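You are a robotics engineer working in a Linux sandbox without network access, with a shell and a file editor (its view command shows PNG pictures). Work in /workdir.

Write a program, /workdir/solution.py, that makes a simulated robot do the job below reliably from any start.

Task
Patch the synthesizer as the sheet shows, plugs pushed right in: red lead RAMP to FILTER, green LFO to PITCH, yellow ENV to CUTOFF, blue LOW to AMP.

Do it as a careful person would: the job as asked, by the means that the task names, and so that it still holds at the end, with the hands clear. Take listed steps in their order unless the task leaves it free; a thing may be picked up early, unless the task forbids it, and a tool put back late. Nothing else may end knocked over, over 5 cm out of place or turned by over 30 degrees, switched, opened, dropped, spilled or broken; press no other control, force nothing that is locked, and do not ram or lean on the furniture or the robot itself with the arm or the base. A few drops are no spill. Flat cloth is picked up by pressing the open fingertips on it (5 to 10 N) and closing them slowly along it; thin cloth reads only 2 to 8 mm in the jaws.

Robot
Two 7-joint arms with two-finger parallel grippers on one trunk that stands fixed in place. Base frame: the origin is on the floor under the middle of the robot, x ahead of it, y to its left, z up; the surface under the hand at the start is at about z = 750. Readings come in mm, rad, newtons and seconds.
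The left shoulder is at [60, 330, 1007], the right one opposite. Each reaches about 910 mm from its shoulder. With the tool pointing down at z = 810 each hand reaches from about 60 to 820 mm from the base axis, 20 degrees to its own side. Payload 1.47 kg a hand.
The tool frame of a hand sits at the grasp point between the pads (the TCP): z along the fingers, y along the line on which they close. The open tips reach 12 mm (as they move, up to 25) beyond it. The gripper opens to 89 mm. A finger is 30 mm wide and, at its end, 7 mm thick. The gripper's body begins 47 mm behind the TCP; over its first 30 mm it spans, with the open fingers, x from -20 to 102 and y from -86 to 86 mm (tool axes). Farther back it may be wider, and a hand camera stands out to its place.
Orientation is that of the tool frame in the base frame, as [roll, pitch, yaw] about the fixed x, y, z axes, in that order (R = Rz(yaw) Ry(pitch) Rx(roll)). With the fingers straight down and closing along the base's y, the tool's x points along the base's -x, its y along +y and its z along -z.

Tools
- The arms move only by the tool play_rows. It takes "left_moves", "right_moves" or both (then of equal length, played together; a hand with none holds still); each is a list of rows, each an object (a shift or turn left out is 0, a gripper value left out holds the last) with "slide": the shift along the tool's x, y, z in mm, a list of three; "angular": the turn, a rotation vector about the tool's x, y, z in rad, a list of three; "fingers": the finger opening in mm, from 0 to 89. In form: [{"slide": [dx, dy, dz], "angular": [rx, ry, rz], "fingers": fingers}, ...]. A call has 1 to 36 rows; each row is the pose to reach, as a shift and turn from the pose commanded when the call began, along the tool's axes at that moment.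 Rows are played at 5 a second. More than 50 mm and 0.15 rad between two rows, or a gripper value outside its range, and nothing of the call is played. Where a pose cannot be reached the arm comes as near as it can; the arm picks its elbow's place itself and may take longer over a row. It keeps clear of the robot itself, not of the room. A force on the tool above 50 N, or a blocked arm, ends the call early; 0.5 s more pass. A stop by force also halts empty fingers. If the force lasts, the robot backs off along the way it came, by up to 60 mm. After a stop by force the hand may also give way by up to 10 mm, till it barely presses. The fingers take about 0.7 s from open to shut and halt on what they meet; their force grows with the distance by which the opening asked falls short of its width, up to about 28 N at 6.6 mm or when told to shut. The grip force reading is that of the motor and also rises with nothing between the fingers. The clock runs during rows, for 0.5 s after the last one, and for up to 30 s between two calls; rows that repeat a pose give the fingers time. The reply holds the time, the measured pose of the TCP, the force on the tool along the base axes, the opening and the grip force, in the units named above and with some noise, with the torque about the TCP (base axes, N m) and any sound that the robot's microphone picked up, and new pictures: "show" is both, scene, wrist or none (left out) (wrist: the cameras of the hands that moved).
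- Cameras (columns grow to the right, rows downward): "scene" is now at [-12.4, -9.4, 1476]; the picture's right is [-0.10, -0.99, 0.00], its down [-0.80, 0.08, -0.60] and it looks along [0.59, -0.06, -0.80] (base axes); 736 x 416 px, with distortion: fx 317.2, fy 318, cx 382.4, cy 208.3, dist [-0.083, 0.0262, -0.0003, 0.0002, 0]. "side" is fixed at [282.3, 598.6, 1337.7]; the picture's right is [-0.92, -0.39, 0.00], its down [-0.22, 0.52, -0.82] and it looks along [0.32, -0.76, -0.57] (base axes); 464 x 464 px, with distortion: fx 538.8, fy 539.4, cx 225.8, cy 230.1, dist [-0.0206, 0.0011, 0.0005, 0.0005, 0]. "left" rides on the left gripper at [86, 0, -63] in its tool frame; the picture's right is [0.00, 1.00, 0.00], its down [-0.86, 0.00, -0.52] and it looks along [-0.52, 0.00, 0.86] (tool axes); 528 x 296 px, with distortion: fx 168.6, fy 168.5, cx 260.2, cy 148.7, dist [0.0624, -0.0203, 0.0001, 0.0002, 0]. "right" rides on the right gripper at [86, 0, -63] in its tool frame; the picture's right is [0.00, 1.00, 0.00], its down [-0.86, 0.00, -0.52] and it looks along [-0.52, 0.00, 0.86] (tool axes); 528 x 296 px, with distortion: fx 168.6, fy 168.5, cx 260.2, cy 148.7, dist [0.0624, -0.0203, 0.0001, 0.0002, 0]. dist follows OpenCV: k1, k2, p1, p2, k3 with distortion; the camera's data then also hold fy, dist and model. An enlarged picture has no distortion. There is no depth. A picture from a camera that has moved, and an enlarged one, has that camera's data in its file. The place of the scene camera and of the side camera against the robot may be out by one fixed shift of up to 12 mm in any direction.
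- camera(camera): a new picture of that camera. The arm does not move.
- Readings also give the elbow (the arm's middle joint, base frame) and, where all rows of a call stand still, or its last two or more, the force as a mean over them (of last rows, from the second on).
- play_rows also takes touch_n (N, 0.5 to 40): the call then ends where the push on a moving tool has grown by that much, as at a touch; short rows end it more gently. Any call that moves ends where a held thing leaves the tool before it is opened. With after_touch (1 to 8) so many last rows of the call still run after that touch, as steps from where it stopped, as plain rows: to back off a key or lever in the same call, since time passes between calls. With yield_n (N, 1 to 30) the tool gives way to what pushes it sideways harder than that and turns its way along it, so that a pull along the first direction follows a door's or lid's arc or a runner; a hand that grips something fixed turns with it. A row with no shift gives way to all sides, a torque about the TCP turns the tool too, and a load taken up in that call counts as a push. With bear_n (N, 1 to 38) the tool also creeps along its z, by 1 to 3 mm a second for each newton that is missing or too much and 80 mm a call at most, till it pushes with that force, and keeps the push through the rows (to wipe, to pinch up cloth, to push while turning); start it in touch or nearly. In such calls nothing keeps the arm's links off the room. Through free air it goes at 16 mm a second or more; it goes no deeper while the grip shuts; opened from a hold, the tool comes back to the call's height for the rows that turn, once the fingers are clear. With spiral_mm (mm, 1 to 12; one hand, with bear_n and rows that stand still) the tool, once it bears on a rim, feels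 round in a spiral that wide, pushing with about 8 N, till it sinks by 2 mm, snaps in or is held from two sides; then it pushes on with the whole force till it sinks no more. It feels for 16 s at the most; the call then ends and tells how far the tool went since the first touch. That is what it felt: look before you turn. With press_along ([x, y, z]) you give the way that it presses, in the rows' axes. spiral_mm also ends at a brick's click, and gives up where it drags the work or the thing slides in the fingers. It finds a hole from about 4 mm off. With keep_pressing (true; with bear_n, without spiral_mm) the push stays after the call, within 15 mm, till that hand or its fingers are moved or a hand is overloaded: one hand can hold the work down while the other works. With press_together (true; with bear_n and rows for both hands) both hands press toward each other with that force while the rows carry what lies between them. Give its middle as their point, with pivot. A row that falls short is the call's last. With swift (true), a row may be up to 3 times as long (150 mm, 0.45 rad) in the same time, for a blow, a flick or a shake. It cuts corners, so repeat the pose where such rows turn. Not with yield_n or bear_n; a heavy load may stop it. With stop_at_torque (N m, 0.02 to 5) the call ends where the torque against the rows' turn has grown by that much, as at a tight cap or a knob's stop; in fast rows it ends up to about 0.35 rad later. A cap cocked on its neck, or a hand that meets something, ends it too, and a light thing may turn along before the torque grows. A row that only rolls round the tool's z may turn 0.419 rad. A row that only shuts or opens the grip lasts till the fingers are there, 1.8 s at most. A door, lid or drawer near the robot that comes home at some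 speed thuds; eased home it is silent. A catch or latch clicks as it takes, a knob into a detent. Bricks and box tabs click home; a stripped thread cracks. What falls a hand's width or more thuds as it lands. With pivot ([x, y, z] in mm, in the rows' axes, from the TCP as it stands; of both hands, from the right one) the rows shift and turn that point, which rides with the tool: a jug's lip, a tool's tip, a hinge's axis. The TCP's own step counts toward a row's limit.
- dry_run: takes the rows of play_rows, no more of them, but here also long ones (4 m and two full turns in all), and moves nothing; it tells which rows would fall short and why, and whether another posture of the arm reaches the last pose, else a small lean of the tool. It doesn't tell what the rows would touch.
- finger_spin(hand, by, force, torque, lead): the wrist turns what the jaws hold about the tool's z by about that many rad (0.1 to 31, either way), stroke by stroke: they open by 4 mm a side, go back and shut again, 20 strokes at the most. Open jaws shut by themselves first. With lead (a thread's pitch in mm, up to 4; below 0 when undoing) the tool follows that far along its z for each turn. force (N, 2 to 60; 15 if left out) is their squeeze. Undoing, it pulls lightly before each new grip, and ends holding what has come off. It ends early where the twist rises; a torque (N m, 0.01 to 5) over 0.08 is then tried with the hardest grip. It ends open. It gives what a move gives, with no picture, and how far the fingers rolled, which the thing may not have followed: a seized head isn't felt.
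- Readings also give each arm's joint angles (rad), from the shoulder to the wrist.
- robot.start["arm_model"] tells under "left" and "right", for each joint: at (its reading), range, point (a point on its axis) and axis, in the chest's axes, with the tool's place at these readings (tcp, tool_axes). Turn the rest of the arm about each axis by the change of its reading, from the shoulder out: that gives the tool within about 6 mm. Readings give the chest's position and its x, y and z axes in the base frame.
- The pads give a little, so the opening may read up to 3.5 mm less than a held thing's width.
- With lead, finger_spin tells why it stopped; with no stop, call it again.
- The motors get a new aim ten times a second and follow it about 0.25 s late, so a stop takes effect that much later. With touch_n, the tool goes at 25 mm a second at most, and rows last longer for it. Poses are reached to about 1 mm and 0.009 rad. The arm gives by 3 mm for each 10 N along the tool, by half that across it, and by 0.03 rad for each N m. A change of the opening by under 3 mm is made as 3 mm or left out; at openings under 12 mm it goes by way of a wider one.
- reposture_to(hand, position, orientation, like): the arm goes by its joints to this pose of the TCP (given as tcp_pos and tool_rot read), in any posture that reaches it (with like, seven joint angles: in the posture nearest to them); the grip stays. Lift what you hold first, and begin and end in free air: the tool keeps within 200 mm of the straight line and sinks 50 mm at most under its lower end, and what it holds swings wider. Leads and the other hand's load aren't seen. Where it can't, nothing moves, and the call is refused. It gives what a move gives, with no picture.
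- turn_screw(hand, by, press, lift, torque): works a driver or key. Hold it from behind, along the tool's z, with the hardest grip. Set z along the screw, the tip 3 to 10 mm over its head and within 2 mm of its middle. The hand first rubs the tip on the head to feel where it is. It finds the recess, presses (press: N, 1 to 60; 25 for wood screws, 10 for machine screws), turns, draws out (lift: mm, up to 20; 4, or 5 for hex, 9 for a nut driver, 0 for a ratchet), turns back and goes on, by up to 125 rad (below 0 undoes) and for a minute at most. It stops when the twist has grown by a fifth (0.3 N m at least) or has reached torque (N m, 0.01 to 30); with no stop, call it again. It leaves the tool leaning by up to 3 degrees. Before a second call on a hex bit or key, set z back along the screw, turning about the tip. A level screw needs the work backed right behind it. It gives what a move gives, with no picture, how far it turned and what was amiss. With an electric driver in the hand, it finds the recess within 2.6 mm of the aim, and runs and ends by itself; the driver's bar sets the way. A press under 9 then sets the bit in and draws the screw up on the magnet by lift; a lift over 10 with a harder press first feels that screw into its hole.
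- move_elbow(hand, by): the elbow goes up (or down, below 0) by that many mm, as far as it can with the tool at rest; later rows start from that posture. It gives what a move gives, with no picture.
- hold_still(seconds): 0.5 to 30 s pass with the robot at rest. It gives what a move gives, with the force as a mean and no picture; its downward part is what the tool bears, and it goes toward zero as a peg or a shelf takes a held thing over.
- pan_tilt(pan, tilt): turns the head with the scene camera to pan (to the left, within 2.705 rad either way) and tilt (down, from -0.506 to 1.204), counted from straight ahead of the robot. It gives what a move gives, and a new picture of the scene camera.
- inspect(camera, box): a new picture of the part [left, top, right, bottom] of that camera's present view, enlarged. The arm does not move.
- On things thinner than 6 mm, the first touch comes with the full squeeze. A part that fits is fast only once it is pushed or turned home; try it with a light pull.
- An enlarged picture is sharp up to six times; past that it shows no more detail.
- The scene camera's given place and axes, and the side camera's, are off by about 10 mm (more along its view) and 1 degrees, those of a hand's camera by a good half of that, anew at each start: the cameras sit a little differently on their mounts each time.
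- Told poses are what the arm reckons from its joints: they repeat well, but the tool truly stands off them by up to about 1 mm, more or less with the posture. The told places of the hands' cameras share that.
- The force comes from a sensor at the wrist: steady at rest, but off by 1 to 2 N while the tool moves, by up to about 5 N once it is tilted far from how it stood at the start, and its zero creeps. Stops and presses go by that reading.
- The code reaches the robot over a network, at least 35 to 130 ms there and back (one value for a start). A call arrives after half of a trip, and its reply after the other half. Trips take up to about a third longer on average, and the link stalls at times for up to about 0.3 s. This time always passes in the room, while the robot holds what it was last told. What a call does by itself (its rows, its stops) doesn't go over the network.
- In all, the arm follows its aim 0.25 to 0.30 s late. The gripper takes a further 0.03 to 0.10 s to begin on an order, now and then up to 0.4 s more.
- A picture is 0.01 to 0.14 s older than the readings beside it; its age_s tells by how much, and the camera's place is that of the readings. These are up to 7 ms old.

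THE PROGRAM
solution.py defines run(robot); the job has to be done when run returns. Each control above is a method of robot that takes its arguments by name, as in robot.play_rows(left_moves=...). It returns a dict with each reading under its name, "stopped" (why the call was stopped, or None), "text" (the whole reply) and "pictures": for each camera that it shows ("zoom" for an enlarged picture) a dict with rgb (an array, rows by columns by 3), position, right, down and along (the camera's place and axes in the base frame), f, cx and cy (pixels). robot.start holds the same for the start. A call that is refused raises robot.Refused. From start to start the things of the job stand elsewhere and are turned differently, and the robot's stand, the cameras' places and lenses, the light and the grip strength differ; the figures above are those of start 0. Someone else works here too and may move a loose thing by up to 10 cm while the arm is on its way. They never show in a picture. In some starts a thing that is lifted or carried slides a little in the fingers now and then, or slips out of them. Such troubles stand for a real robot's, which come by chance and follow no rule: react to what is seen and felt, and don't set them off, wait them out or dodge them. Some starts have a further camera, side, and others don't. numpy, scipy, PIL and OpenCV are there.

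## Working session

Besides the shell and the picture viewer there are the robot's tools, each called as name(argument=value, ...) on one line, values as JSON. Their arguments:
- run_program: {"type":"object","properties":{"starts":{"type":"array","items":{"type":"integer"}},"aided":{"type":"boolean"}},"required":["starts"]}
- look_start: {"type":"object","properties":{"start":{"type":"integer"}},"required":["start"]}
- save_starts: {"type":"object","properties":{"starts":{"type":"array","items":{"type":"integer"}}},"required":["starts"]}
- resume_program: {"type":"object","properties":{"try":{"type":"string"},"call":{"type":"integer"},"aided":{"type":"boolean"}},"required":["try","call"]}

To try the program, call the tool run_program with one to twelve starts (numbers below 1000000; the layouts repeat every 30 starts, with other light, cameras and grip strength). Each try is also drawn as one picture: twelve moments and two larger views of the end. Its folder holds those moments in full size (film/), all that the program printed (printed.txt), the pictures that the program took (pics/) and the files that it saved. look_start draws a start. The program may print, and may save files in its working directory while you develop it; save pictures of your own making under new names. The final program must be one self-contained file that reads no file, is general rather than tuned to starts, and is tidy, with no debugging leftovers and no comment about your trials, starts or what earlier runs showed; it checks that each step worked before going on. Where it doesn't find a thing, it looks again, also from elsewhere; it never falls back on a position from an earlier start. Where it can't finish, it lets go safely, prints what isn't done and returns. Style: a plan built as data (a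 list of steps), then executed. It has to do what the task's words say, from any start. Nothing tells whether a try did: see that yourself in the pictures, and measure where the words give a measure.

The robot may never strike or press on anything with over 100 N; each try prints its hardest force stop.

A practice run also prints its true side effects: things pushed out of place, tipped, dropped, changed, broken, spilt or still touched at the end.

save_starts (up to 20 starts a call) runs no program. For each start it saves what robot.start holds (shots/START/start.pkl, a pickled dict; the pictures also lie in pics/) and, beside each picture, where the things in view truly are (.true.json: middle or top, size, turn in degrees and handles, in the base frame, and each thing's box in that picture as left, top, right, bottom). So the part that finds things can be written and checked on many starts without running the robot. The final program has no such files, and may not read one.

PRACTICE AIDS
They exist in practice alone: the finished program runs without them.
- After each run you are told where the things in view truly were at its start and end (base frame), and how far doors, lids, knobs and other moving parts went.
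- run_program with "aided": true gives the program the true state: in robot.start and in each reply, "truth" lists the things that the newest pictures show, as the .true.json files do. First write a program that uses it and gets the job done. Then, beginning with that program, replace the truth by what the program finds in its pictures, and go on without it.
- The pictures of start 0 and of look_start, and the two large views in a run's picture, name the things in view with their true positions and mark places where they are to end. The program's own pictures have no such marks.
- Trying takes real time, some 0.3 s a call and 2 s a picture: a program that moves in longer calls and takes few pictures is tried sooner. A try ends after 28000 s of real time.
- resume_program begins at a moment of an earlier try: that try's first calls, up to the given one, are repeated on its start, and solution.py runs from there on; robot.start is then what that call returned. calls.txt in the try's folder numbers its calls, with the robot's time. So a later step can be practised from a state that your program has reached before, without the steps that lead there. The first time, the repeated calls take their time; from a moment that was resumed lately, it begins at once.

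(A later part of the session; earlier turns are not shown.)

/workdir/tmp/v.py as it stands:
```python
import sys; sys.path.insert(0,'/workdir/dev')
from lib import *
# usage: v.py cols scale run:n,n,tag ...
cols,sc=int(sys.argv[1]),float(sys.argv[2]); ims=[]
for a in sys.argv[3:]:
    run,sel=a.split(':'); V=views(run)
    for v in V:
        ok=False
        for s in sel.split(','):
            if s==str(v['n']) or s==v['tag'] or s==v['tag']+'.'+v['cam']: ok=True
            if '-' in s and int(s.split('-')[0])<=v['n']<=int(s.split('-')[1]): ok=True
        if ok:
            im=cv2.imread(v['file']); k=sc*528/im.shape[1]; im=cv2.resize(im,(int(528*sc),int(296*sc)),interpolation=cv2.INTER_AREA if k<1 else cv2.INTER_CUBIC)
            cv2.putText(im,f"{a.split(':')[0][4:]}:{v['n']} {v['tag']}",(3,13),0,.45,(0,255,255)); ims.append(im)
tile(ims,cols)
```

```bash
cd /workdir && python3 tmp/v.py 3 1.0 025_8:182,199-202,212,213 025_10:332,354,363,416,440 025_8:495
```

```text
(no output)
```

```bash
cd /workdir; ls; ls src; wc -l src/*.py; cat src/a_head.py src/b_arm.py
```

```text
__pycache__
dev
pics
runs
shots
solution.py
src
start0
tmp
a_head.py
b_arm.py
c_view.py
d_panel.py
e_plugs.py
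f_bench.py
g_job.py
t_survey.py
y_force.py
z_dev.py
  170 src/a_head.py
  265 src/b_arm.py
   89 src/c_view.py
  163 src/d_panel.py
  155 src/e_plugs.py
  126 src/f_bench.py
  716 src/g_job.py
   42 src/t_survey.py
    7 src/y_force.py
   83 src/z_dev.py
 1816 total
"""Patch the synthesizer: each plug is taken across its barrel, turned upright and pushed into its jack.

Lengths are in mm, angles in rad, forces in N. The panel frame has its origin in the LFO jack,
x away from the player, y to the player's left and z up.
"""
from collections import Counter, namedtuple
from functools import lru_cache
from itertools import cycle, product

import cv2
import numpy as np
from scipy.ndimage import map_coordinates
from scipy.optimize import least_squares
from scipy.spatial import cKDTree
from scipy.spatial.transform import Rotation as Rot

PATCH = [("red", "RAMP", "FILTER"), ("green", "LFO", "PITCH"), ("yellow", "ENV", "CUTOFF"), ("blue", "LOW", "AMP")]

# The synthesizer and its leads.
ROWS = [("RAMP", "PULSE", "LFO", "ENV", "LOW"), ("PITCH", "FILTER", "GATE", "CUTOFF", "AMP")]
JACKS = {name: np.array([-47.0 * i, 90.0 - 45.0 * j, 0.0]) for i, row in enumerate(ROWS) for j, name in enumerate(row)}
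TABLE_Z, CASE_HEIGHT = 750.0, 56.0
CASE_FRONT, CASE_BACK, CASE_SIDE, CHEEK_Y = -84.0, 86.0, 129.0, 124.0
PIN, BARREL, BOOT, RADIUS, CORD = 30.0, 29.5, 13.5, 7.0, 380.0

SIDES = {"left": 1, "right": -1}
GENTLE = 4.0  # the force that counts as a touch
UP = np.array([0.0, 0.0, 1.0])
DEG = np.pi / 180

Box = namedtuple("Box", "centre axes half")
Plug = namedtuple("Plug", "shoulder tail")  # where the pin meets the barrel, and the unit vector toward the cord


class Trouble(Exception):
    """A step did not go as planned; it may be tried again after a fresh look."""


class Refusal(Trouble):
    """The robot did not take a call, and nothing moved."""


# ---------------------------------------------------------------- geometry

def unit(v):
    return v / np.maximum(np.linalg.norm(v, axis=-1, keepdims=True), 1e-9)


def dist(a, b):
    return np.linalg.norm(np.asarray(a) - b, axis=-1)


def wrap(angle):
    return (angle + np.pi) % (2 * np.pi) - np.pi


def heading(azimuth, slope=0.0):
    return np.array([np.cos(azimuth) * np.cos(slope), np.sin(azimuth) * np.cos(slope), np.sin(slope)])


def azimuth_of(v):
    return np.arctan2(v[1], v[0])


def turn(vector):
    return Rot.from_rotvec(vector).as_matrix()


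def turn_between(a, b):
    """The rotation vector that takes the axes a to the axes b."""
    return Rot.from_matrix(b @ a.T).as_rotvec()


def tool_axes(azimuth, tilt):
    """Fingers swung from straight down toward the azimuth by tilt, with the camera ahead of or above them."""
    x, z = heading(azimuth, tilt), heading(azimuth, tilt - np.pi / 2)
    return np.stack([x, np.cross(z, x), z], 1)


def box_between(low, high, origin=np.zeros(3), axes=np.eye(3)):
    low, high = np.array(low, float), np.array(high, float)
    return Box(origin + axes @ (low + high) / 2, axes, (high - low) / 2)


def rod(a, b, radius):
    along = unit(b - a)
    across = unit(np.cross(along, UP if abs(along[2]) < 0.9 else [0.0, 1.0, 0.0]))
    return Box((a + b) / 2, np.stack([along, across, np.cross(along, across)], 1),
               np.array([dist(a, b) / 2, radius, radius]))


def gaps(points, boxes):
    """For each point a lower bound of its distance to the boxes; below zero inside of one."""
    points = np.asarray(points, np.float32)
    flat = points.reshape(-1, 3).T
    gap = np.full(flat.shape[1], 1e3, np.float32)
    for centre, axes, half in boxes:
        local = np.abs(axes.T.astype(np.float32) @ flat - (centre @ axes).astype(np.float32)[:, None])
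        gap = np.minimum(gap, (local - half.astype(np.float32)[:, None]).max(0))
    return gap.reshape(points.shape[:-1])


def skin(near, far, step):
    """Points on the solid between two rectangles, each given as (x0, x1, y0, y1, z)."""
    near, far = np.array(near, float), np.array(far, float)
    size = np.maximum(near[[1, 3]] - near[[0, 2]], far[[1, 3]] - far[[0, 2]])
    counts = np.ceil(np.append(size, np.abs(far - near).max()) / step).astype(int) + 1
    grid = np.array(list(product(*(np.linspace(0, 1, n) for n in counts))))
    u, v, w = grid[((grid == 0) | (grid == 1)).any(1)].T
    x0, x1, y0, y1, z = near[:, None] + (far - near)[:, None] * w
    return np.stack([x0 + (x1 - x0) * u, y0 + (y1 - y0) * v, z], 1)


PAD_HALF, PAD_END = 16.0, 24.5
PALM = np.vstack([skin((-22, 22, -51, 51, -47), (-38, 38, -51, 51, -160), 17),
                  skin((-57, -33, -17, 17, -80), (-57, -33, -17, 17, -121), 14),
                  skin((85, 95, -14, 14, -64), (70, 108, -14, 14, -86), 14),
                  skin((70, 108, -14, 14, -86), (30, 75, -14, 14, -122), 14)])


@lru_cache(maxsize=None)
def hull(opening):
    """Points on the hand, in the tool frame, for openings of up to 40."""
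    y = opening / 2
    finger = np.vstack([skin((-PAD_HALF, PAD_HALF, y, y + 7, PAD_END), (-PAD_HALF, PAD_HALF, y, y + 12, 17), 8),
                        skin((-PAD_HALF, PAD_HALF, y, y + 12, 17), (-PAD_HALF, PAD_HALF, y, y + 14, -22), 13),
                        skin((-12, 12, y, y + 14, -22), (-12, 12, y + 30, y + 52, -42), 12),
                        skin((-12, 12, y + 30, y + 52, -42), (-12, 12, y + 30, y + 52, -54), 12)])
    return np.vstack([finger, finger * [1, -1, 1], PALM])


def placed(points, pos, rot):
    """Points of the tool frame in the base frame, for one pose or many."""
    return np.asarray(pos)[..., None, :] + points @ np.swapaxes(rot, -1, -2)


def plug_in_hand(lean, depth, start):
    """A plug between the pads, in the tool frame.

    Its tail is turned by lean from the camera's side toward the wrist. The pads begin at start
    behind its shoulder and reach past its axis by depth.
    """
    tail = np.array([np.cos(lean), 0.0, -np.sin(lean)])
    past = np.sign(np.cos(lean)) * np.array([np.sin(lean), 0.0, np.cos(lean)])
    corners = np.array([[-PAD_HALF, 0.0, PAD_END], [PAD_HALF, 0.0, PAD_END]])
    return Plug(((corners @ tail).min() - start) * tail + ((corners @ past).max() - depth) * past, tail)


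def middle(plug):
    return plug.shoulder + plug.tail * BARREL / 2


def spine(plug, lengths):
    """Points on a plug's axis, at these distances behind its shoulder."""
    return plug.shoulder + np.outer(lengths, plug.tail)


def underside(plug):
    """The height of a lying plug's lowest point."""
    return (spine(plug, (-PIN, 0, BARREL))[:, 2] - (3.0, RADIUS, RADIUS)).min()


def pose_for(held, plug, across):
    """The tool pose that puts a plug held as `held` onto `plug`, with the tool's y toward `across`."""
    def frame(tail, y):
        y = unit(y - tail * (y @ tail))
        return np.stack([tail, y, np.cross(tail, y)], 1)
    rot = frame(plug.tail, across) @ frame(held.tail, np.array([0.0, 1.0, 0.0])).T
    return plug.shoulder - rot @ held.shoulder, rot


# ---------------------------------------------------------------- arms

class Arm:
    """Kinematics of one arm, for many postures at once."""

    SEEDS = np.array([[-1.3, -0.4, -1.0, 0.9, -2.9, 0.4, -2.9], [1.3, 1.0, 1.0, 2.5, 2.9, 1.8, 2.9]])
    STRAIGHT_ELBOW, LINK_RADIUS = 2.72, np.repeat([65.0, 62.0, 46.0], 5)

    def __init__(self, start, side):
        model = start["arm_model"][side]
        axes, origin = np.array(start["chest axes"]).T, np.array(start["chest position"])
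        self.at = np.array(model["at"])
        self.low, self.high = np.array(model["range"]).T
        self.high[3] = min(self.high[3], self.STRAIGHT_ELBOW + 0.1)
        self.point = np.array(model["point"]) @ axes.T + origin
        self.axis = unit(np.array(model["axis"]) @ axes.T)
        self.tcp = axes @ model["tcp"] + origin
        self.tool = Rot.from_matrix(axes @ np.array(model["tool_axes"]).T).as_matrix()
        self.random = np.random.default_rng(0)

    def forward(self, q):
        """The tool's position and axes, and each joint's point and axis."""
        q = np.atleast_2d(q) - self.at
        rot, shift = np.tile(np.eye(3), (len(q), 1, 1)), np.zeros((len(q), 3))
        points, axes = np.empty((len(q), 7, 3)), np.empty((len(q), 7, 3))
        for i, (point, axis) in enumerate(zip(self.point, self.axis)):
            points[:, i], axes[:, i] = rot @ point + shift, rot @ axis
            k, a = np.cross(np.eye(3), axis), q[:, i, None, None]
            rot = rot @ (np.eye(3) + np.sin(a) * k + (1 - np.cos(a)) * (k @ k))
            shift = points[:, i] - rot @ point
        return rot @ self.tcp + shift, rot @ self.tool, points, axes

    def links(self, points):
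        """Centres of the balls, of LINK_RADIUS, that cover the arm."""
        chain, t = points[:, [1, 3, 4, 6], None], np.linspace(0, 1, 5)[:, None]
        return (chain[:, :-1] * (1 - t) + chain[:, 1:] * t).reshape(len(points), -1, 3)

    def solve(self, pos, rot, seeds, rounds):
        """Damped least squares from each seed, shunning the joint limits; also tells which ones arrived."""
        q, low, high = np.array(seeds, float), self.low + 0.12, self.high - 0.12
        for k in range(rounds + 1):
            p, r, points, axes = self.forward(q)
            error = np.hstack([(pos - p) / 300, Rot.from_matrix(rot @ r.transpose(0, 2, 1)).as_rotvec()])
            if k == rounds:
                return q, np.abs(error).max(1) < 3e-3
            jac = np.concatenate([np.cross(axes, p[:, None] - points) / 300, axes], 2)
            push = 0.3 * (np.maximum(low + 0.35 - q, 0) - np.maximum(q - high + 0.35, 0)) * (k < rounds - 4)
            rest = error - np.einsum("nij,ni->nj", jac, push)
            gram = jac.transpose(0, 2, 1) @ jac + 1e-4 * np.eye(6)
            step = push + (jac @ np.linalg.solve(gram, rest[..., None]))[..., 0]
            q = np.clip(q + step / np.maximum(1, np.abs(step).max(1, keepdims=True) / 0.4), low, high)

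    def strain(self, q):
        """A cost for joints near their limits, a swung-out elbow and a wrist bent the wrong way."""
        room = np.minimum(q - self.low, self.high - q)
        return (4 * np.maximum(0.4 - room, 0).sum(-1) + 0.5 * np.abs(q[..., 2]) ** 2
                + 4 * np.maximum(0.35 - q[..., 5], 0))

    def postures(self, chains, now, tries):
        """Postures along chains of poses, from `now` and random seeds: the chain's index and its postures."""
        pos = np.array([[p for p, _ in chain] for chain in chains])
        rot = np.array([[r for _, r in chain] for chain in chains])
        index = np.repeat(np.arange(len(chains)), tries + 1)
        q = self.random.uniform(*self.SEEDS, (len(index), 7))
        q[::tries + 1] = now
        q, ok = self.solve(pos[index, -1], rot[index, -1], q, 28)
        index, path = index[ok], q[ok, None]
        for k in range(pos.shape[1] - 2, -1, -1):
            if not len(index):
                return index, np.empty((0, pos.shape[1], 7))
            q, ok = self.solve(pos[index, k], rot[index, k], path[:, 0], 12)
            ok &= np.abs(q - path[:, 0]).max(1) < 0.5 + dist(pos[index, k], pos[index, k + 1]) / 250
            index, path = index[ok], np.concatenate([q[:, None], path], 1)[ok]
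        return index, path


class Hand:
    """One hand of the robot: its readings and its moves. `held` is the plug in it, in the tool frame."""

    COARSE = hull(40)[::3]

    def __init__(self, link, side):
        self.link, self.side, self.sign = link, side, SIDES[side]
        self.arm = Arm(link.robot.start, side)
        self.camera = Camera(link, side, link.robot.start["pictures"][side], self)
        self.held, self.width = None, 0.0

    def read(self, name):
        return np.array(self.link.now[f"{self.side}_{name}"], float)

    @property
    def pose(self):
        return self.read("tcp_pos"), Rot.from_euler("xyz", self.read("tool_rot")).as_matrix()

    @property
    def joints(self):
        return self.read("joint angles")

    @property
    def plug(self):
        pos, rot = self.pose
        return Plug(pos + rot @ self.held.shoulder, rot @ self.held.tail)

    def take(self, plug):
        """Note that this plug is held; the pads keep it in the plane between them."""
        pos, rot = self.pose
        tail = unit(plug.tail @ rot * [1, 0, 1])
        self.held = Plug((middle(plug) - pos) @ rot * [1, 0, 1] - tail * BARREL / 2, tail)
        self.width = self.read("opening")

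    def boxes(self):
        """The room that this arm takes up."""
        pos, rot, points, _ = self.arm.forward(self.joints)
        chain = points[0, [1, 3, 4, 6]]
        return [rod(a, b, 55.0) for a, b in zip(chain, chain[1:])] + [
            box_between((-45, -65, -160), (105, 65, 25), pos[0], rot[0])]

    def command(self, name, **arguments):
        """Make a call that moves this hand; tell whether it was stopped."""
        reply = self.link.call(name, **arguments)
        if self.held is not None and self.read("opening") < 0.5 * self.width:
            self.held = None
            raise Trouble(f"the lead slipped out of the {self.side} hand")
        return bool(reply["stopped"])

    def play(self, rows, **options):
        return self.command("play_rows", **{f"{self.side}_moves": rows}, **options)

    def slide(self, goal, axes=None, step=30.0, touch=None):
        """Go straight to a pose, or only till a touch of that many N; tell whether something stopped the hand."""
        pos, rot = self.pose
        shift, swing = (goal - pos) @ rot, np.zeros(3) if axes is None else turn_between(rot, axes) @ rot
        count = int(max(min(np.linalg.norm(shift) / step, 34), np.linalg.norm(swing) / 0.1)) + 1
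        rows = [{"slide": (shift * k / count).tolist(), "angular": (swing * k / count).tolist()}
                for k in range(1, count + 1)]
        return self.play(rows + rows[-1:], **({"touch_n": touch} if touch else {}))

    def shift(self, by, **options):
        return self.slide(self.pose[0] + by, **options)

    def feel_to(self, goal, axes=None, touch=GENTLE):
        """Go straight to a pose through what should be free air."""
        if self.slide(goal, axes, step=12.0, touch=touch):
            raise Trouble(f"the {self.side} hand met something on its way")
        if dist(self.pose[0], goal) > 6:
            raise Trouble(f"the {self.side} hand fell short of its goal")

    def feel_for_hole(self):
        """Press gently straight down, feeling round for a hole; tell whether one was found."""
        return self.play([{}] * 4, bear_n=GENTLE, spiral_mm=7, press_along=(-UP @ self.pose[1]).tolist())

    def grip(self, opening):
        if opening:
            self.held = None
        self.play([{"fingers": opening}] * 4)
        return float(self.read("opening"))

    def swing(self, q):
        """Go by the joints to a posture."""
        pos, rot, _, _ = self.arm.forward(q)
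        stopped = self.command("reposture_to", hand=self.side, position=pos[0].tolist(), like=q.tolist(),
                               orientation=Rot.from_matrix(rot[0]).as_euler("xyz").tolist())
        if stopped or dist(self.pose[0], pos[0]) > 15:
            raise Trouble(f"the {self.side} arm was stopped on its way")

    def room(self, q, boxes, points=None):
        """How far arm and hand stay from the boxes, for postures in an array of any shape."""
        pos, rot, joints, _ = self.arm.forward(q.reshape(-1, 7))
        gap = (gaps(self.arm.links(joints), boxes) - self.arm.LINK_RADIUS).min(1)
        if points is not None:
            gap = np.minimum(gap, gaps(placed(points, pos, rot), boxes).min(1))
        return gap.reshape(q.shape[:-1])

    def line_cost(self, a, b, boxes, extra):
        """The cost of straight joint moves from postures a to postures b; 100 and more where they hit something.

        extra(positions, axes) adds a cost for poses of the tool on the way.
        """
        a, b = np.broadcast_arrays(np.atleast_2d(a), np.atleast_2d(b))
        t = np.linspace(0, 1, 12)[1:, None]
        q = a[:, None] * (1 - t) + b[:, None] * t
        points = self.COARSE if self.held is None else np.vstack([self.COARSE, spine(self.held, (-PIN, 0))])
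        gap, least = self.room(q, boxes, points).min(1), min(self.room(self.joints, boxes, points) - 1, 5)
        cost = 0.5 * np.linalg.norm(b - a, axis=1) + np.maximum(35 - gap, 0) / 10 + 100 * (gap < least)
        if extra is not None:
            pos, rot, _, _ = self.arm.forward(q.reshape(-1, 7))
            cost += extra(pos, rot).reshape(q.shape[:2]).max(1)
        return cost

    def route(self, goals, costs, boxes, extra):
        """The best of the goal postures, and the way there: straight, or by one posture in between."""
        now = self.joints
        near = np.argsort(costs + 0.5 * np.linalg.norm(goals - now, axis=1))[:60]
        total = costs[near] + self.line_cost(now, goals[near], boxes, extra)
        best, way = near[total.argmin()], []
        if total.min() > costs[near[0]] + 0.5 * np.linalg.norm(goals[near[0]] - now) + 1:
            random = self.arm.random
            pick = random.choice(np.append(near[:8], best), 240)
            via = now + (goals[pick] - now) * random.uniform(0.2, 0.8, (240, 1)) + random.normal(0, 0.3, (240, 7))
            via = np.clip(via, self.arm.low + 0.15, self.arm.high - 0.15)
            around = (costs[pick] + self.line_cost(now, via, boxes, extra)
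                      + self.line_cost(via, goals[pick], boxes, extra) + 0.3)
            if around.min() < total.min():
                best, way, total = pick[around.argmin()], [via[around.argmin()]], around
        if total.min() >= 100:
            raise Trouble(f"the {self.side} arm has no free way to its goal")
        return best, way + [goals[best]]

    def reach(self, chains, boxes, tries=10):
        """Postures that follow chains of poses with the arm in the clear: chain index, postures and cost."""
        index, path = self.arm.postures(chains, self.joints, tries) if len(chains) else ([], [])
        if not len(index):
            return np.empty(0, int), np.empty((0, 1, 7)), np.empty(0)
        gap = self.room(path, boxes).min(1)
        cost = self.arm.strain(path).max(1) + np.maximum(30 - gap, 0) / 15
        clear = (gap > 0) & (self.room(path[:, 0], boxes, self.COARSE) > 10)
        return index[clear], path[clear], cost[clear]

    def efforts(self, chains, boxes):
        """The cost of each chain of poses in its best posture; infinite where there is none."""
        index, _, cost = self.reach(chains, boxes)
        best = np.full(len(chains), np.inf)
        np.minimum.at(best, index, cost)
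        return best

    def travel(self, chains, costs, boxes, extra=None, tries=16):
        """Go to the first pose of the best chain of poses, and give that chain's index."""
        index, path, cost = self.reach(chains, boxes, tries)
        if not len(index):
            raise Trouble(f"the {self.side} hand cannot reach its goal")
        cost = cost + np.asarray(costs, float)[index]
        for parts in (1, 2, 3, 3, 3):
            best, way = self.route(path[:, 0], cost, boxes, extra)
            try:
                for q in way:
                    for part in np.linspace(self.joints, q, parts + 1)[1:]:
                        self.swing(part)
            except Refusal:
                cost[np.abs(path[:, 0] - way[-1]).max(1) < 0.3] += parts - 1
            else:
                self.play([{}])
                return index[best]
        raise Trouble(f"the {self.side} arm was refused every way to its goal")


class Link:
    """The robot and its latest readings."""

    def __init__(self, robot):
        self.robot, self.now, self.last = robot, dict(robot.start), {}

    def call(self, name, **arguments):
        try:
            reply = getattr(self.robot, name)(**arguments)
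        except self.robot.Refused as refusal:
            raise Refusal(f"{name} was refused: {refusal}") from None
        self.last = reply
        self.now.update(reply)
        return reply

    def heard(self, sound):
        """Whether the microphone picked up this sound during the last call."""
        return sound in str(self.last.get("heard"))
```

```bash
cd /workdir; cat src/g_job.py
```

```text
# ---------------------------------------------------------------- ways to hold a plug

Move = namedtuple("Move", "colour jack partner tied")  # partner: the lead's other jack; tied: its plug is in
Grip = namedtuple("Grip", "lean roll opening depth")
Grasp = namedtuple("Grasp", "cost hand plug grip direct")  # direct: the plug can be pushed in from this grip

LEANS = {9: 0.0, 15: 0.2, 3: 0.5, 21: 0.8, -12: 1.0, -25: 2.0, 180: 1.0, 195: 1.5}  # in degrees, with their costs
PAD_START = 5.0  # from the plug's shoulder to the pads
RELEASE = 24.0   # the opening that lets go of a seated plug
HANG = 1210.0    # the height of the hand at which a lead hangs free
DETOUR = 7.0     # the cost of putting a plug down to take it anew
HOVER = 95.0     # the height over its seat from which a plug is aimed
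FIRM = 28.0      # the force that pushes a plug home
TETHER = 320.0   # how far a held plug's boot may go from that of the seated one


def held_with(grip):
    return plug_in_hand(grip.lean, grip.depth, PAD_START)


def grip_pose(grip, plug):
    level = np.cross(plug.tail, UP) * np.sign(np.cos(grip.lean))
    return pose_for(held_with(grip), plug, turn(plug.tail * grip.roll) @ level)


def grip_chain(grip, plug):
    """Two poses from which the hand's camera sees a plug from either side, and the pose that grips it."""
    pos, rot = grip_pose(grip, plug)
    return [(pos + rot @ [0, aside, -125], rot) for aside in (35, -35)] + [(pos, rot)]


def grips_for(plug, boxes, floor):
    """For each lean the grip that stands clearest of the things around a plug, with its cost."""
    for lean, lean_cost in LEANS.items():
        ways = []
        for roll, opening, depth in product((0, 10, -10), (28, 20), (6.0, 3.5)):
            grip = Grip(lean * DEG, roll * DEG, opening, depth)
            pos, rot = grip_pose(grip, plug)
            points = placed(hull(opening), pos + np.outer((0, 20, 50), UP), rot)
            gap = gaps(points, boxes).min()
            if gap > 0.5 and points[..., 2].min() > floor:
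                ways.append((abs(roll) / 10 + (28 - opening) / 10 + (6 - depth) / 2 + max(7 - gap, 0) / 2, grip))
        if ways:
            yield min(ways)[0] + lean_cost, min(ways)[1]


def forward(rot):
    """The level direction in which the fingers point."""
    return unit(rot[:, 2] * [1, 1, 0])


def way_out(rot):
    """The shift that takes the open fingers off a seated plug."""
    return 12 * UP - 32 * forward(rot)


def loop_side(move):
    """The azimuth on the panel toward which a lead's loop should fall: to the back, or else to the left."""
    side = np.cross(UP, JACKS[move.jack] - JACKS[move.partner])
    return azimuth_of(side * np.sign(side @ [1, 0.3, 0]))


def measure_plug(silhouettes, guess, bench):
    """The plug that several views show near the guess."""
    plug, _ = fit_plug(silhouettes, guess, lying_on(underside(guess), 10.0, 0.4))
    for level in (bench.panel.table, bench.panel.z):
        if level - 8 < underside(plug) < level + 4:
            plug, _ = fit_plug(silhouettes, plug, lying_on(level, 0.2, 0.2))
    if sum(silhouette.likeness(plug) > LIKE_A_PLUG for silhouette in silhouettes) < 2:
        raise Trouble("the hand's camera does not show the plug where it was seen")
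    if any(dist(middle(plug), middle(bench.socket(jack))) < 2 * RADIUS for jack in bench.seated):
        raise Trouble("the plug in view is one that is already in")
    return plug


def measure_held(silhouette, plug, across):
    """The plug that the hand's camera shows between the pads, near the one expected; they close along `across`."""
    def doubts(fit):
        shift = middle(fit) - middle(plug)
        return [shift @ across, fit.tail @ across / 0.03, *(shift / 3), *((fit.tail - plug.tail) / 0.3)]
    return fit_plug([silhouette], plug, doubts)[0]


# ---------------------------------------------------------------- the job

class Job:
    """The robot at its bench, and the things it can do there.

    misses holds the places and hands of grasps that failed, refusals the jacks and finger directions of
    pushes that failed, laid the far ends laid out so far, and blocked the jacks that a cord may lie on.
    """

    WHOLE_TABLE = around(np.array([560.0, 0.0, 780.0]), 300, 520)
    # Looks at the panel for a hand's camera: azimuths (as for the left hand), tilts, and the distance.
    STATIONS = [((-75, -60, -45), (70, 60), 250), ((-90, -60, -30), (5, 15, 25), 210), ((45, 30, 15), (60, 50), 230)]

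    def __init__(self, robot):
        self.link, self.scene, self.pans = Link(robot), None, cycle((0.0, -0.25, 0.25))
        self.hands = [Hand(self.link, side) for side in SIDES]
        right = self.hands[1]
        self.bench = Bench(wall=min(right.read("elbow")[1] - 72, right.arm.point[1, 1] - 135))
        self.ready, self.misses, self.refusals, self.laid, self.blocked = False, [], [], [], set()

    def other(self, hand):
        return self.hands[hand is self.hands[0]]

    def boxes(self, hand):
        """All that this hand has to keep clear of."""
        return self.bench.obstacles() + self.other(hand).boxes()

    def park(self, hand):
        """Take an empty hand up and aside, out of the scene camera's view of the table."""
        place = np.array([340.0, hand.sign * 345.0, 1130.0])
        if dist(hand.pose[0], place) > 20:
            if hand.pose[0][2] < TABLE_Z + 190:
                hand.slide(hand.pose[0] * [1, 1, 0] + UP * (TABLE_Z + 200), touch=2 * GENTLE)
            hand.travel([[(place, tool_axes(0, 0))]], [0], self.boxes(hand), tries=30)

    # ---- looking

    def find_panel(self):
        """Search the whole table for the panel; give a view of the table and one of the panel."""
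        panel, wide = self.bench.panel, self.scene.look(self.WHOLE_TABLE)
        pose = panel.search(wide, np.array([580.0, 0.0, 0.0]), 330, 40 * DEG)
        if pose is None:
            raise Trouble("the synthesizer is not in view")
        close = self.scene.look(panel.outline(35, pose))
        sighting = panel.sight(close, pose[:3], 60)
        if sighting is None:
            raise Trouble("the synthesizer's jacks are not in view")
        panel.pose = sighting[0]
        return wide, close

    def views_around(self, hand):
        """Views of the panel from several sides, by a hand's camera."""
        panel = self.bench.panel
        for azimuths, tilts, distance in self.STATIONS:
            ways = list(product(enumerate(azimuths), enumerate(tilts)))
            axes = [tool_axes(panel.yaw + hand.sign * azimuth * DEG, tilt * DEG) for (_, azimuth), (_, tilt) in ways]
            hand.travel([[hand.camera.aim(panel.to_base([-20, 0, 0]), distance, rot)] for rot in axes],
                        [(i + j) / 2 for (i, _), (j, _) in ways], self.boxes(hand))
            yield hand.camera.look(panel.outline(25))
        self.park(hand)

    def calibrate(self):
        """Look at the panel from all sides, and fit the cameras' mountings to its known pattern."""
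        bench = self.bench
        panel = bench.panel = Panel()
        picture = self.link.call("pan_tilt", pan=next(self.pans), tilt=0.9)["pictures"]["scene"]
        self.scene = Camera(self.link, "scene", picture)
        wide, close = self.find_panel()
        bench.wall = panel.pose[1] - WALL_AWAY
        bench.find_leads(wide)
        seen = [(close, panel.sight(close, panel.pose, 15))]
        views = [view for hand in self.hands for view in self.views_around(hand)]
        poses = [sighting[0] for view in views if (sighting := panel.sight(view, panel.pose, 90))]
        panel.pose = np.median(poses or [panel.pose], 0)
        seen += [(view, panel.sight(view, panel.pose, 25)) for view in views]
        for stage in range(3):
            if stage:
                seen = [(view, panel.sight(view, panel.pose, 15)) for view, _ in seen]
            sightings = [(view, *sighting[1:]) for view, sighting in seen if sighting]
            counts = Counter(view.camera for view, _, _ in sightings)
            if not counts[self.scene] or min(counts[hand.camera] for hand in self.hands) < 2:
                raise Trouble("the panel was seen too seldom to calibrate the cameras")
            if panel.calibrate(sightings) > panel.TOLERANCE:
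                raise Trouble("the views of the panel do not agree")
            if stage == 1:
                panel.learn(sightings)
        bench.edge, bench.wall = panel.pose[:2] - (EDGE_AWAY, WALL_AWAY)
        self.ready = True

    def survey(self):
        """See where the synthesizer and the leads are and which plugs are in. If that fails, calibrate anew."""
        bench, self.ready = self.bench, False
        wide, close = self.find_panel()
        bench.check_seated(close)
        bench.find_leads(wide)
        self.ready = True

    def take_stock(self):
        """Open the hands, take them clear and look at the table."""
        for hand in self.hands:
            self.set_down(hand, hand.pose[0] * [1, 1, 0] + TABLE_Z * UP, hand.pose[1])
            if not 18 < hand.read("opening") < 40:
                hand.grip(30)
            self.park(hand)
        if self.ready:
            self.survey()

    def look_down(self, target, height, size):
        """Look straight down at a place with the hand that gets there best; give that hand and the view."""
        def effort(hand):
            chains = [[pose] for pose in hand.camera.above(target, height)]
            return hand.efforts(chains, self.boxes(hand)).min() - hand.sign * self.bench.panel.to_panel(target)[1] / 100

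        hand = min(self.hands, key=effort)
        self.park(self.other(hand))
        poses = hand.camera.above(target, height)
        hand.travel([[pose] for pose in poses], np.zeros(len(poses)), self.boxes(hand))
        return hand, hand.camera.look(around(target, size))

    def seek(self, colour):
        """Look round the synthesizer from above for a loose plug; give the likeliest."""
        bench, spotted = self.bench, []
        for x, y in ((-60, 0), (60, 190), (60, -190), (-220, 190), (-220, -190)):
            target = bench.panel.to_base([x, y, -CASE_HEIGHT])
            hand, view = self.look_down(target, 400, 190)
            spotted += [(likeness, plug) for likeness, plug in bench.spot(Silhouette(view, colour, target))
                        if dist(plug.shoulder, target) < 260]
            if any(likeness > LIKE_A_PLUG for likeness, _ in spotted):
                break
        self.park(hand)
        if not spotted:
            raise Trouble(f"no loose {colour} plug is to be seen")
        return max(spotted, key=lambda item: item[0])[1]

    # ---- planning

    def seats(self, held, move):
        """Poses that seat a held plug and leave the fingers a way out: their costs, and chains that lead to them.

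        A lead's loop falls ahead of the hand that brings its second plug, and should not cover a jack still needed.
        """
        bench, costs, chains = self.bench, [], []
        case, things = bench.case() + bench.furniture(), bench.things(bench.socket(move.jack))
        things += plug_boxes(bench.socket(move.partner)) * move.tied
        loop_weight = (3 if move.tied else 0.5) * (move.colour != PATCH[-1][0])
        for azimuth in np.arange(-105, 106, 7.5) * DEG:
            pos, rot = pose_for(held, bench.socket(move.jack), heading(bench.panel.yaw + azimuth - np.pi / 2))
            points = placed(hull(RELEASE), pos + np.outer((0, 0.5, 1), way_out(rot)), rot)
            gap = min(gaps(points, things).min(), 3 * gaps(points, case).min())
            if gap > 2:
                refused = sum(jack == move.jack and way @ forward(rot) > 0.9 for jack, way in self.refusals)
                astray = max(abs(azimuth - loop_side(move)) - 40 * DEG, 0)
                costs.append(max(12 - gap, 0) / 4 + loop_weight * astray + min(refused, 2))
                chains.append([(pos + HOVER * UP, rot), (pos, rot)])
        return np.array(costs), chains

    def seat_cost(self, hand, lean, move):
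        """The cost of going on to the jack with a plug held at this lean; DETOUR at the most."""
        costs, chains = self.seats(plug_in_hand(lean, 6.0, PAD_START), move)
        return min([DETOUR, *(costs + hand.efforts(chains, self.bench.obstacles()))])

    def missed(self, plug):
        """The hands that have failed to take this plug."""
        return [hand for place, hand in self.misses if dist(place, middle(plug)) < 18]

    def best_grasp(self, hands, plugs, move):
        """The best way for one of the hands to take one of the plugs, straight to the jack if it can; or None.

        A lead that may run under the synthesizer is left to the hand on its side, so that the other can help.
        """
        bench, ways = self.bench, []
        for plug in plugs:
            pads = spine(plug, (5, 20, 35))[:, None] + np.outer((-12, 0, 12), unit(np.cross(plug.tail, UP)))
            cost = 6 * bench.crowding(pads.reshape(-1, 3), move.colour, 14) + 2 * len(self.missed(plug))
            floor, boxes = min(bench.panel.table, underside(plug)) + 0.3, bench.case() + bench.things(plug)
            ways += [(cost + more, plug, grip) for more, grip in grips_for(plug, boxes, floor)]
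        grasps = []
        for hand in hands:
            efforts = hand.efforts([grip_chain(grip, plug) for _, plug, grip in ways], self.boxes(hand))
            seat_cost = lru_cache(None)(lambda lean: self.seat_cost(hand, lean, move))
            for (cost, plug, grip), effort in zip(ways, efforts):
                if effort < np.inf:
                    across = not move.tied and hand.sign * bench.panel.to_panel(plug.shoulder)[1] < -20
                    cost += effort + seat_cost(grip.lean) + 3 * across + 2 * (hand in self.missed(plug))
                    grasps.append(Grasp(cost, hand, plug, grip, seat_cost(grip.lean) < DETOUR))
        return min(grasps, key=lambda grasp: grasp.cost, default=None)

    def lying_costs(self, plugs, move):
        """How poor each of these places on the table is for a plug that is to be taken up for this move."""
        bench, grip = self.bench, Grip(12 * DEG, 0.0, 28, 6.0)
        chains = [grip_chain(grip, plug) for plug in plugs]
        costs = np.min([hand.efforts(chains, bench.obstacles()) + self.seat_cost(hand, grip.lean, move)
                        for hand in self.hands], 0)
        for i, plug in enumerate(plugs):
            line = spine(plug, np.linspace(-PIN, 90, 7))
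            edge = min(line[:, :2].min(0) - (bench.edge, bench.wall + 120))
            gap = gaps(line, bench.case()).min()
            costs[i] += 5 * bench.crowding(line, move.colour, 50) + max(30 - edge, 0) / 20 + max(80 - gap, 0) / 15
            costs[i] += np.inf if edge < 0 or gap < 10 else 0
        return costs

    # ---- taking hold

    def pick_up(self, grasp, move):
        """Look closely at a loose plug and take it; tell whether the hand can go on to the jack."""
        bench, colour = self.bench, move.colour
        hand, seen = grasp.hand, grasp.plug
< truncated lines 293-417 >
...       hand.shift(120 * UP, step=6.0, touch=GENTLE)
            hand.shift(110 * heading(self.bench.panel.yaw), step=6.0, touch=GENTLE)
            hand.grip(30)
            hand.shift(80 * UP, touch=GENTLE)

    # ---- freeing a lead

    def raise_lead(self, hand, force):
        """Lift the held plug till its lead hangs, turning about the shoulder; tell whether the cord caught."""
        while hand.pose[0][2] < HANG - 10:
            pos, rot = hand.pose
            if pos[2] < TABLE_Z + 140:
                goal = pos * [1, 1, 0] + UP * (TABLE_Z + 150), rot
            else:
                arm = pos - hand.arm.point[1]
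                angle = min(HANG - pos[2], 110) / np.hypot(*arm[:2])
                swing = turn(unit(np.cross(arm, UP)) * angle)
                goal = pos - arm + swing @ arm, swing @ rot
            if hand.slide(*goal, step=12.0, touch=force):
                hand.shift(-15 * UP)
                return True
            if hand.pose[0][2] < pos[2] + 5:
                break
        return False

    def hold_case(self, hand):
        """Take the front end of the synthesizer's cheek on this hand's side."""
        panel = self.bench.panel
        pos, rot = panel.to_base([CASE_FRONT - 25, hand.sign * CHEEK_Y, -14]), tool_axes(panel.yaw + np.pi, 0)
        hand.travel([[(pos + 110 * UP, rot), (pos, rot)]], [0], self.boxes(hand))
        hand.feel_to(pos, rot)
        if not hand.slide(pos - 18 * rot[:, 0], rot, step=1.5, touch=2.0) or not 7 < hand.grip(0) < 14:
            raise Trouble("the hand found no hold on the synthesizer's cheek")

    def tip_case(self, hand):
        """Tip the synthesizer up with the other hand till this one's lead comes free; tell whether it did."""
        helper, lift, free = self.other(hand), 0.0, False
        self.hold_case(helper)
        try:
            while not free and lift < 36:
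                lift += 12
                helper.shift(12 * UP, step=2.0)
                free = not self.raise_lead(hand, GENTLE)
        finally:
            helper.shift(-lift * UP, step=2.0)
            helper.grip(30)
            helper.shift(15 * helper.pose[1][:, 0])
            self.park(helper)
        return free

    def lift(self, hand, move):
        """Lift the held plug, and with it a lead that has no end in a jack; tell whether that needed no hard pull."""
        taken_at = hand.pose
        try:
            if move.tied:
                toward = unit(self.bench.boot(move.partner) - hand.pose[0])
                caught = hand.shift(100 * UP + 20 * toward, step=12.0, touch=GENTLE)
            else:
                caught = self.raise_lead(hand, GENTLE) and not self.tip_case(hand)
            if caught and (move.tied or self.raise_lead(hand, 3 * GENTLE)):
                raise Trouble("the cord is caught")
        except Trouble:
            self.set_down(hand, *taken_at)
            raise
        return not caught

    # ---- carrying

    def tied_to(self, hand, point, length):
        """A cost for poses that take the held plug's boot farther than length from a point, or turn it down."""
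        def cost(pos, rot):
            boot, tail = placed(spine(hand.held, [BARREL + BOOT]), pos, rot)[:, 0], rot @ hand.held.tail
            return np.maximum(dist(boot, point) - length, 0) / 8 + 3 * np.maximum(-tail[:, 2] - 0.2, 0)
        return cost

    def hanging_from(self, hand):
        """A cost for poses from which the hanging lead would drag on the table or sweep over the synthesizer."""
        top = 200 if self.bench.seated else 25
        zones = self.bench.things() + [self.bench.panel.box((-110, -150, -60), (110, 150, top))]

        def cost(pos, rot):
            cord = placed(spine(hand.held, [90]), pos, rot) - np.outer((150, 280, 400), UP)
            return np.maximum(30 - gaps(cord, zones).min(1), 0) / 30 + np.maximum(HANG - 50 - pos[:, 2], 0) / 20
        return cost

    def across_cord(self, seats, end):
        """A cost for each seating pose in which the hand would stand over the cord that trails to this end."""
        angles = np.array([abs(wrap(azimuth_of(end - pos) - azimuth_of(-rot[:, 2]))) for _, (pos, rot) in seats])
        return np.maximum(75 * DEG - angles, 0) * 5

    def lay_out(self, hand, move):
        """Lay the hanging lead's far end on the free table, with its tail toward the jack."""
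        bench, ways = self.bench, []
        bench.loose[move.colour] = []
        floor = bench.socket(move.jack).shoulder * [1, 1, 0] + UP * (bench.panel.table + RADIUS)
        bearings = np.arange(-54, 55, 9) * DEG
        ends = [Plug(floor - 205 * tail, tail) for tail in map(heading, bench.panel.yaw + bearings)]
        costs = self.lying_costs(ends, Move(move.colour, move.partner, move.jack, True)) + np.abs(bearings) / 2
        for colour, earlier in self.laid:
            costs += [2 * (colour == move.colour and dist(end.shoulder, earlier) < 50) for end in ends]
        seat_costs, seats = self.seats(hand.held, move)
        seat_costs += hand.efforts(seats, self.boxes(hand))
        for cost, end in zip(costs, ends):
            onward, ahead = min([(2 * DETOUR, 0.0), *zip(seat_costs + self.across_cord(seats, end.shoulder),
                                                         (azimuth_of(rot[:, 2]) for _, (_, rot) in seats))])
            for part in (1.0, 0.5, 0.0) if cost < np.inf else ():
                tip = (spine(end, [-PIN - 10])[0] - 110 * heading(part * ahead)) * [1, 1, 0]
                chain = [(tip + along * end.tail + z * UP, tool_axes(part * ahead, 30 * DEG))
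                         for along, z in ((-30, HANG - 20), (60, 1075), (160, 990))]
                ways.append((chain, cost + onward - part, end))
        if not ways:
            raise Trouble("there is no free place for the lead's far end")
        chains, costs, ends = zip(*sorted(ways, key=lambda way: way[1]))
        best = hand.travel(chains, costs, self.boxes(hand), self.hanging_from(hand))
        hand.play([{}] * 8)
        for pose in chains[best][1:]:
            hand.slide(*pose, step=15.0)
        bench.loose[move.colour] = [ends[best]]
        self.laid.append((move.colour, ends[best].shoulder))

    def carry(self, hand, move):
        """Bring the held plug upright over its jack."""
        costs, chains = self.seats(hand.held, move)
        if move.tied:
            tie = self.tied_to(hand, self.bench.boot(move.partner), TETHER)
        else:
            end = spine(self.bench.loose[move.colour][0], [-PIN - 20])[0]
            costs, tie = costs + self.across_cord(chains, end), self.tied_to(hand, end, CORD - 30)
        hand.travel(chains, costs, self.boxes(hand), tie)

    def set_down(self, hand, pos, rot):
        """Lower the held plug to about this pose, till it touches, and let go."""
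        if hand.held is not None:
            if hand.pose[0][2] > pos[2] + 60:
                hand.slide(pos + 50 * UP, rot, step=12.0, touch=GENTLE)
            hand.slide(pos - 5 * UP, rot, step=3.0, touch=GENTLE)
            hand.shift(UP * 1.5)
            hand.grip(28)

    def put_down(self, hand, move):
        """Lay the held plug on the free table, where it is easy to take again, and let go."""
        bench, now, boot = self.bench, hand.plug, self.bench.boot(move.partner)
        plugs = [Plug(bench.panel.to_base([x, y, RADIUS - CASE_HEIGHT]), heading(azimuth * DEG))
                 for x, y, azimuth in product(range(-290, -49, 40), range(-320, 321, 40), (-35, 0, 35))]
        plugs = [plug for plug in plugs if gaps(spine(plug, (0, 45, 90)), bench.case()).min() > 40
                 and (not move.tied or dist(spine(plug, [BARREL + BOOT])[0], boot) < TETHER - 70)]
        away = np.array([dist(plug.shoulder, now.shoulder) / 200 + dist(plug.tail, now.tail) / 2 for plug in plugs])
        for other in bench.loose[move.colour]:
            away += [abs(170 - dist(plug.shoulder, other.shoulder)) / 40 for plug in plugs]
        near = np.argsort(away)[:80]
        plugs = [plugs[i] for i in near]
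        costs = np.minimum(away[near] + self.lying_costs(plugs, move), 50)
        poses = [pose_for(hand.held, plug, np.cross(plug.tail, UP) * np.sign(hand.held.tail[0])) for plug in plugs]
        best = hand.travel([[(pos + 110 * UP, rot), (pos, rot)] for pos, rot in poses], costs, self.boxes(hand),
                           self.tied_to(hand, boot, TETHER) if move.tied else None)
        self.set_down(hand, *poses[best])

    # ---- pushing in

    def sits_straight(self, hand, colour):
        """Whether the hand's camera shows the plug between the pads as it was taken."""
        plug = hand.plug
        silhouette = Silhouette(hand.camera.look(around(middle(plug), 25, 25, 25)), colour, plug.shoulder)
        seen = measure_held(silhouette, plug, hand.pose[1][:, 1])
        return silhouette.likeness(seen) > LIKE_A_PLUG and seen.tail @ plug.tail > np.cos(15 * DEG)

    def aim(self, hand, move):
        """See how the plug sits between the pads and where the jack is; give the pose that seats the plug.

        After a failed try the synthesizer has just been surveyed anew, so a jack out of sight is then felt for.
        """
        place, rot = self.bench.socket(move.jack).shoulder, hand.pose[1]
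        tried = move.jack in dict(self.refusals)
        self.refusals.append((move.jack, forward(rot)))
        if not self.sits_straight(hand, move.colour):
            raise Trouble(f"the {move.colour} plug has turned between the pads")
        view = hand.camera.look(around(place, 55))
        seen = self.bench.panel.see_jack(view, move.jack)
        if min(Silhouette(view, colour, place).depth(place[None])[0] for colour in COLOURS) < 12:
            self.blocked.add(move.jack)
        elif seen is None and not tried:
            raise Trouble(f"the {move.jack} jack is not where it was")
        return pose_for(hand.held, Plug(place if seen is None else seen, UP), rot[:, 1])

    def find_hole(self, hand, pos, rot):
        """Feel the pin's tip into the jack, so lightly that the plug does not turn between the pads."""
        def inside():
            return hand.pose[0][2] - pos[2] < PIN - 7

        for aside in (0, 6, -6):
            start = pos + aside * forward(rot)
            hand.slide(start + (PIN + 5) * UP, rot, step=4.0, touch=GENTLE)
            hand.slide(start + 15 * UP, rot, step=0.8, touch=3.0)
            if inside() or hand.feel_for_hole() or inside():
                return True
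            hand.shift(6 * UP)
        return False

    def snaps(self, hand, pos):
        """Push the plug down firmly; tell whether it was heard to snap home."""
        hand.shift((pos[2] - 12 - hand.pose[0][2]) * UP, step=1.0, touch=FIRM)
        return self.link.heard("snap")

    def push_home(self, hand, pos, colour):
        """Push the plug right in. If it stops short, it may be askew or a cord under a finger: grip it anew, higher."""
        if self.snaps(hand, pos):
            return True
        if hand.pose[0][2] - pos[2] > 16 or not self.sits_straight(hand, colour):
            return False
        plug = hand.plug
        hand.grip(RELEASE - 4)
        hand.shift(7 * UP)
        self.shut_on(hand, plug)
        return self.snaps(hand, pos)

    def let_go(self, hand):
        """Open the fingers round a seated plug and draw them off it."""
        hand.grip(RELEASE)
        hand.shift(way_out(hand.pose[1]), step=8.0)
        hand.shift(3 * way_out(hand.pose[1]) + 60 * UP, touch=GENTLE)

    def insert(self, hand, move):
        """Put the held plug into the jack below it, and let go."""
        pos, rot = self.aim(hand, move)
        free = not hand.slide(pos + (PIN + 12) * UP, rot, step=12.0, touch=1.5 * GENTLE)
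        if not (free and self.find_hole(hand, pos, rot) and self.push_home(hand, pos, move.colour)):
            hand.shift(35 * UP, step=4.0)
            hand.slide(pos + 110 * UP, rot)
            raise Trouble(f"the {move.colour} plug did not snap into {move.jack}")
        self.bench.seated[move.jack] = move.colour
        self.refusals.pop()
        self.blocked.discard(move.jack)
        self.let_go(hand)

    def plug_in(self, colour, jack, partner):
        """Put a loose plug of a lead into a jack, or do what has to come first; its other plug belongs into partner.

        If no loose plug can be gripped, the lead is laid out anew, held by its seated plug or by its cord.
        """
        if jack in self.blocked:
            return self.clear_jack(jack)
        loose, move = self.bench.loose, Move(colour, jack, partner, partner in self.bench.seated)
        if not (loose[colour] or move.tied):
            loose[colour] = [self.seek(colour)]
        grasp = self.best_grasp(self.hands, [plug for plug in loose[colour] if len(self.missed(plug)) < 2], move)
        if grasp is not None:
            hand, direct = grasp.hand, self.pick_up(grasp, move)
        elif move.tied:
            move = Move(colour, partner, jack, False)
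            hand, direct = self.unplug(move), True
        else:
            hand, direct = self.take_cord(colour), False
        try:
            gently = self.lift(hand, move)
            if not move.tied:
                self.lay_out(hand, move)
            self.misses.clear()
            if direct and gently:
                self.carry(hand, move)
                self.insert(hand, move)
        finally:
            if hand.held is not None:
                self.put_down(hand, move)

    def is_in(self, colour, jack, partner):
        return self.bench.seated.get(jack) == colour

    def is_calibrated(self):
        return self.ready


# ---------------------------------------------------------------- the plan

Step = namedtuple("Step", "text act is_done arguments")
ATTEMPTS = 10


def make_plan():
    """The leads in their order. The jack in the front row comes first: it leaves the far end well clear of the case."""
    plan = [Step("calibrate the cameras on the synthesizer's panel", Job.calibrate, Job.is_calibrated, ())]
    for colour, back, front in PATCH:
        plan += [Step(f"push a {colour} plug into {jack}", Job.plug_in, Job.is_in, (colour, jack, partner))
                 for jack, partner in ((front, back), (back, front))]
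    return plan


def run(robot):
    """Carry out the first step that is not done, till all are; a step that fails is tried again."""
    job, plan, attempts = Job(robot), make_plan(), Counter()
    todo = plan
    while todo and attempts[todo[0]] <= ATTEMPTS:
        try:
            job.take_stock()
            todo = [step for step in plan if not step.is_done(job, *step.arguments)]
            if todo and attempts[todo[0]] < ATTEMPTS:
                todo[0].act(job, *todo[0].arguments)
        except (Trouble, ValueError, IndexError, cv2.error) as trouble:
            print(f"{todo[0].text}: {trouble}")
        attempts.update(todo[:1])
    print("Not done: " + "; ".join(step.text for step in todo) if todo else "The synthesizer is patched.")
```

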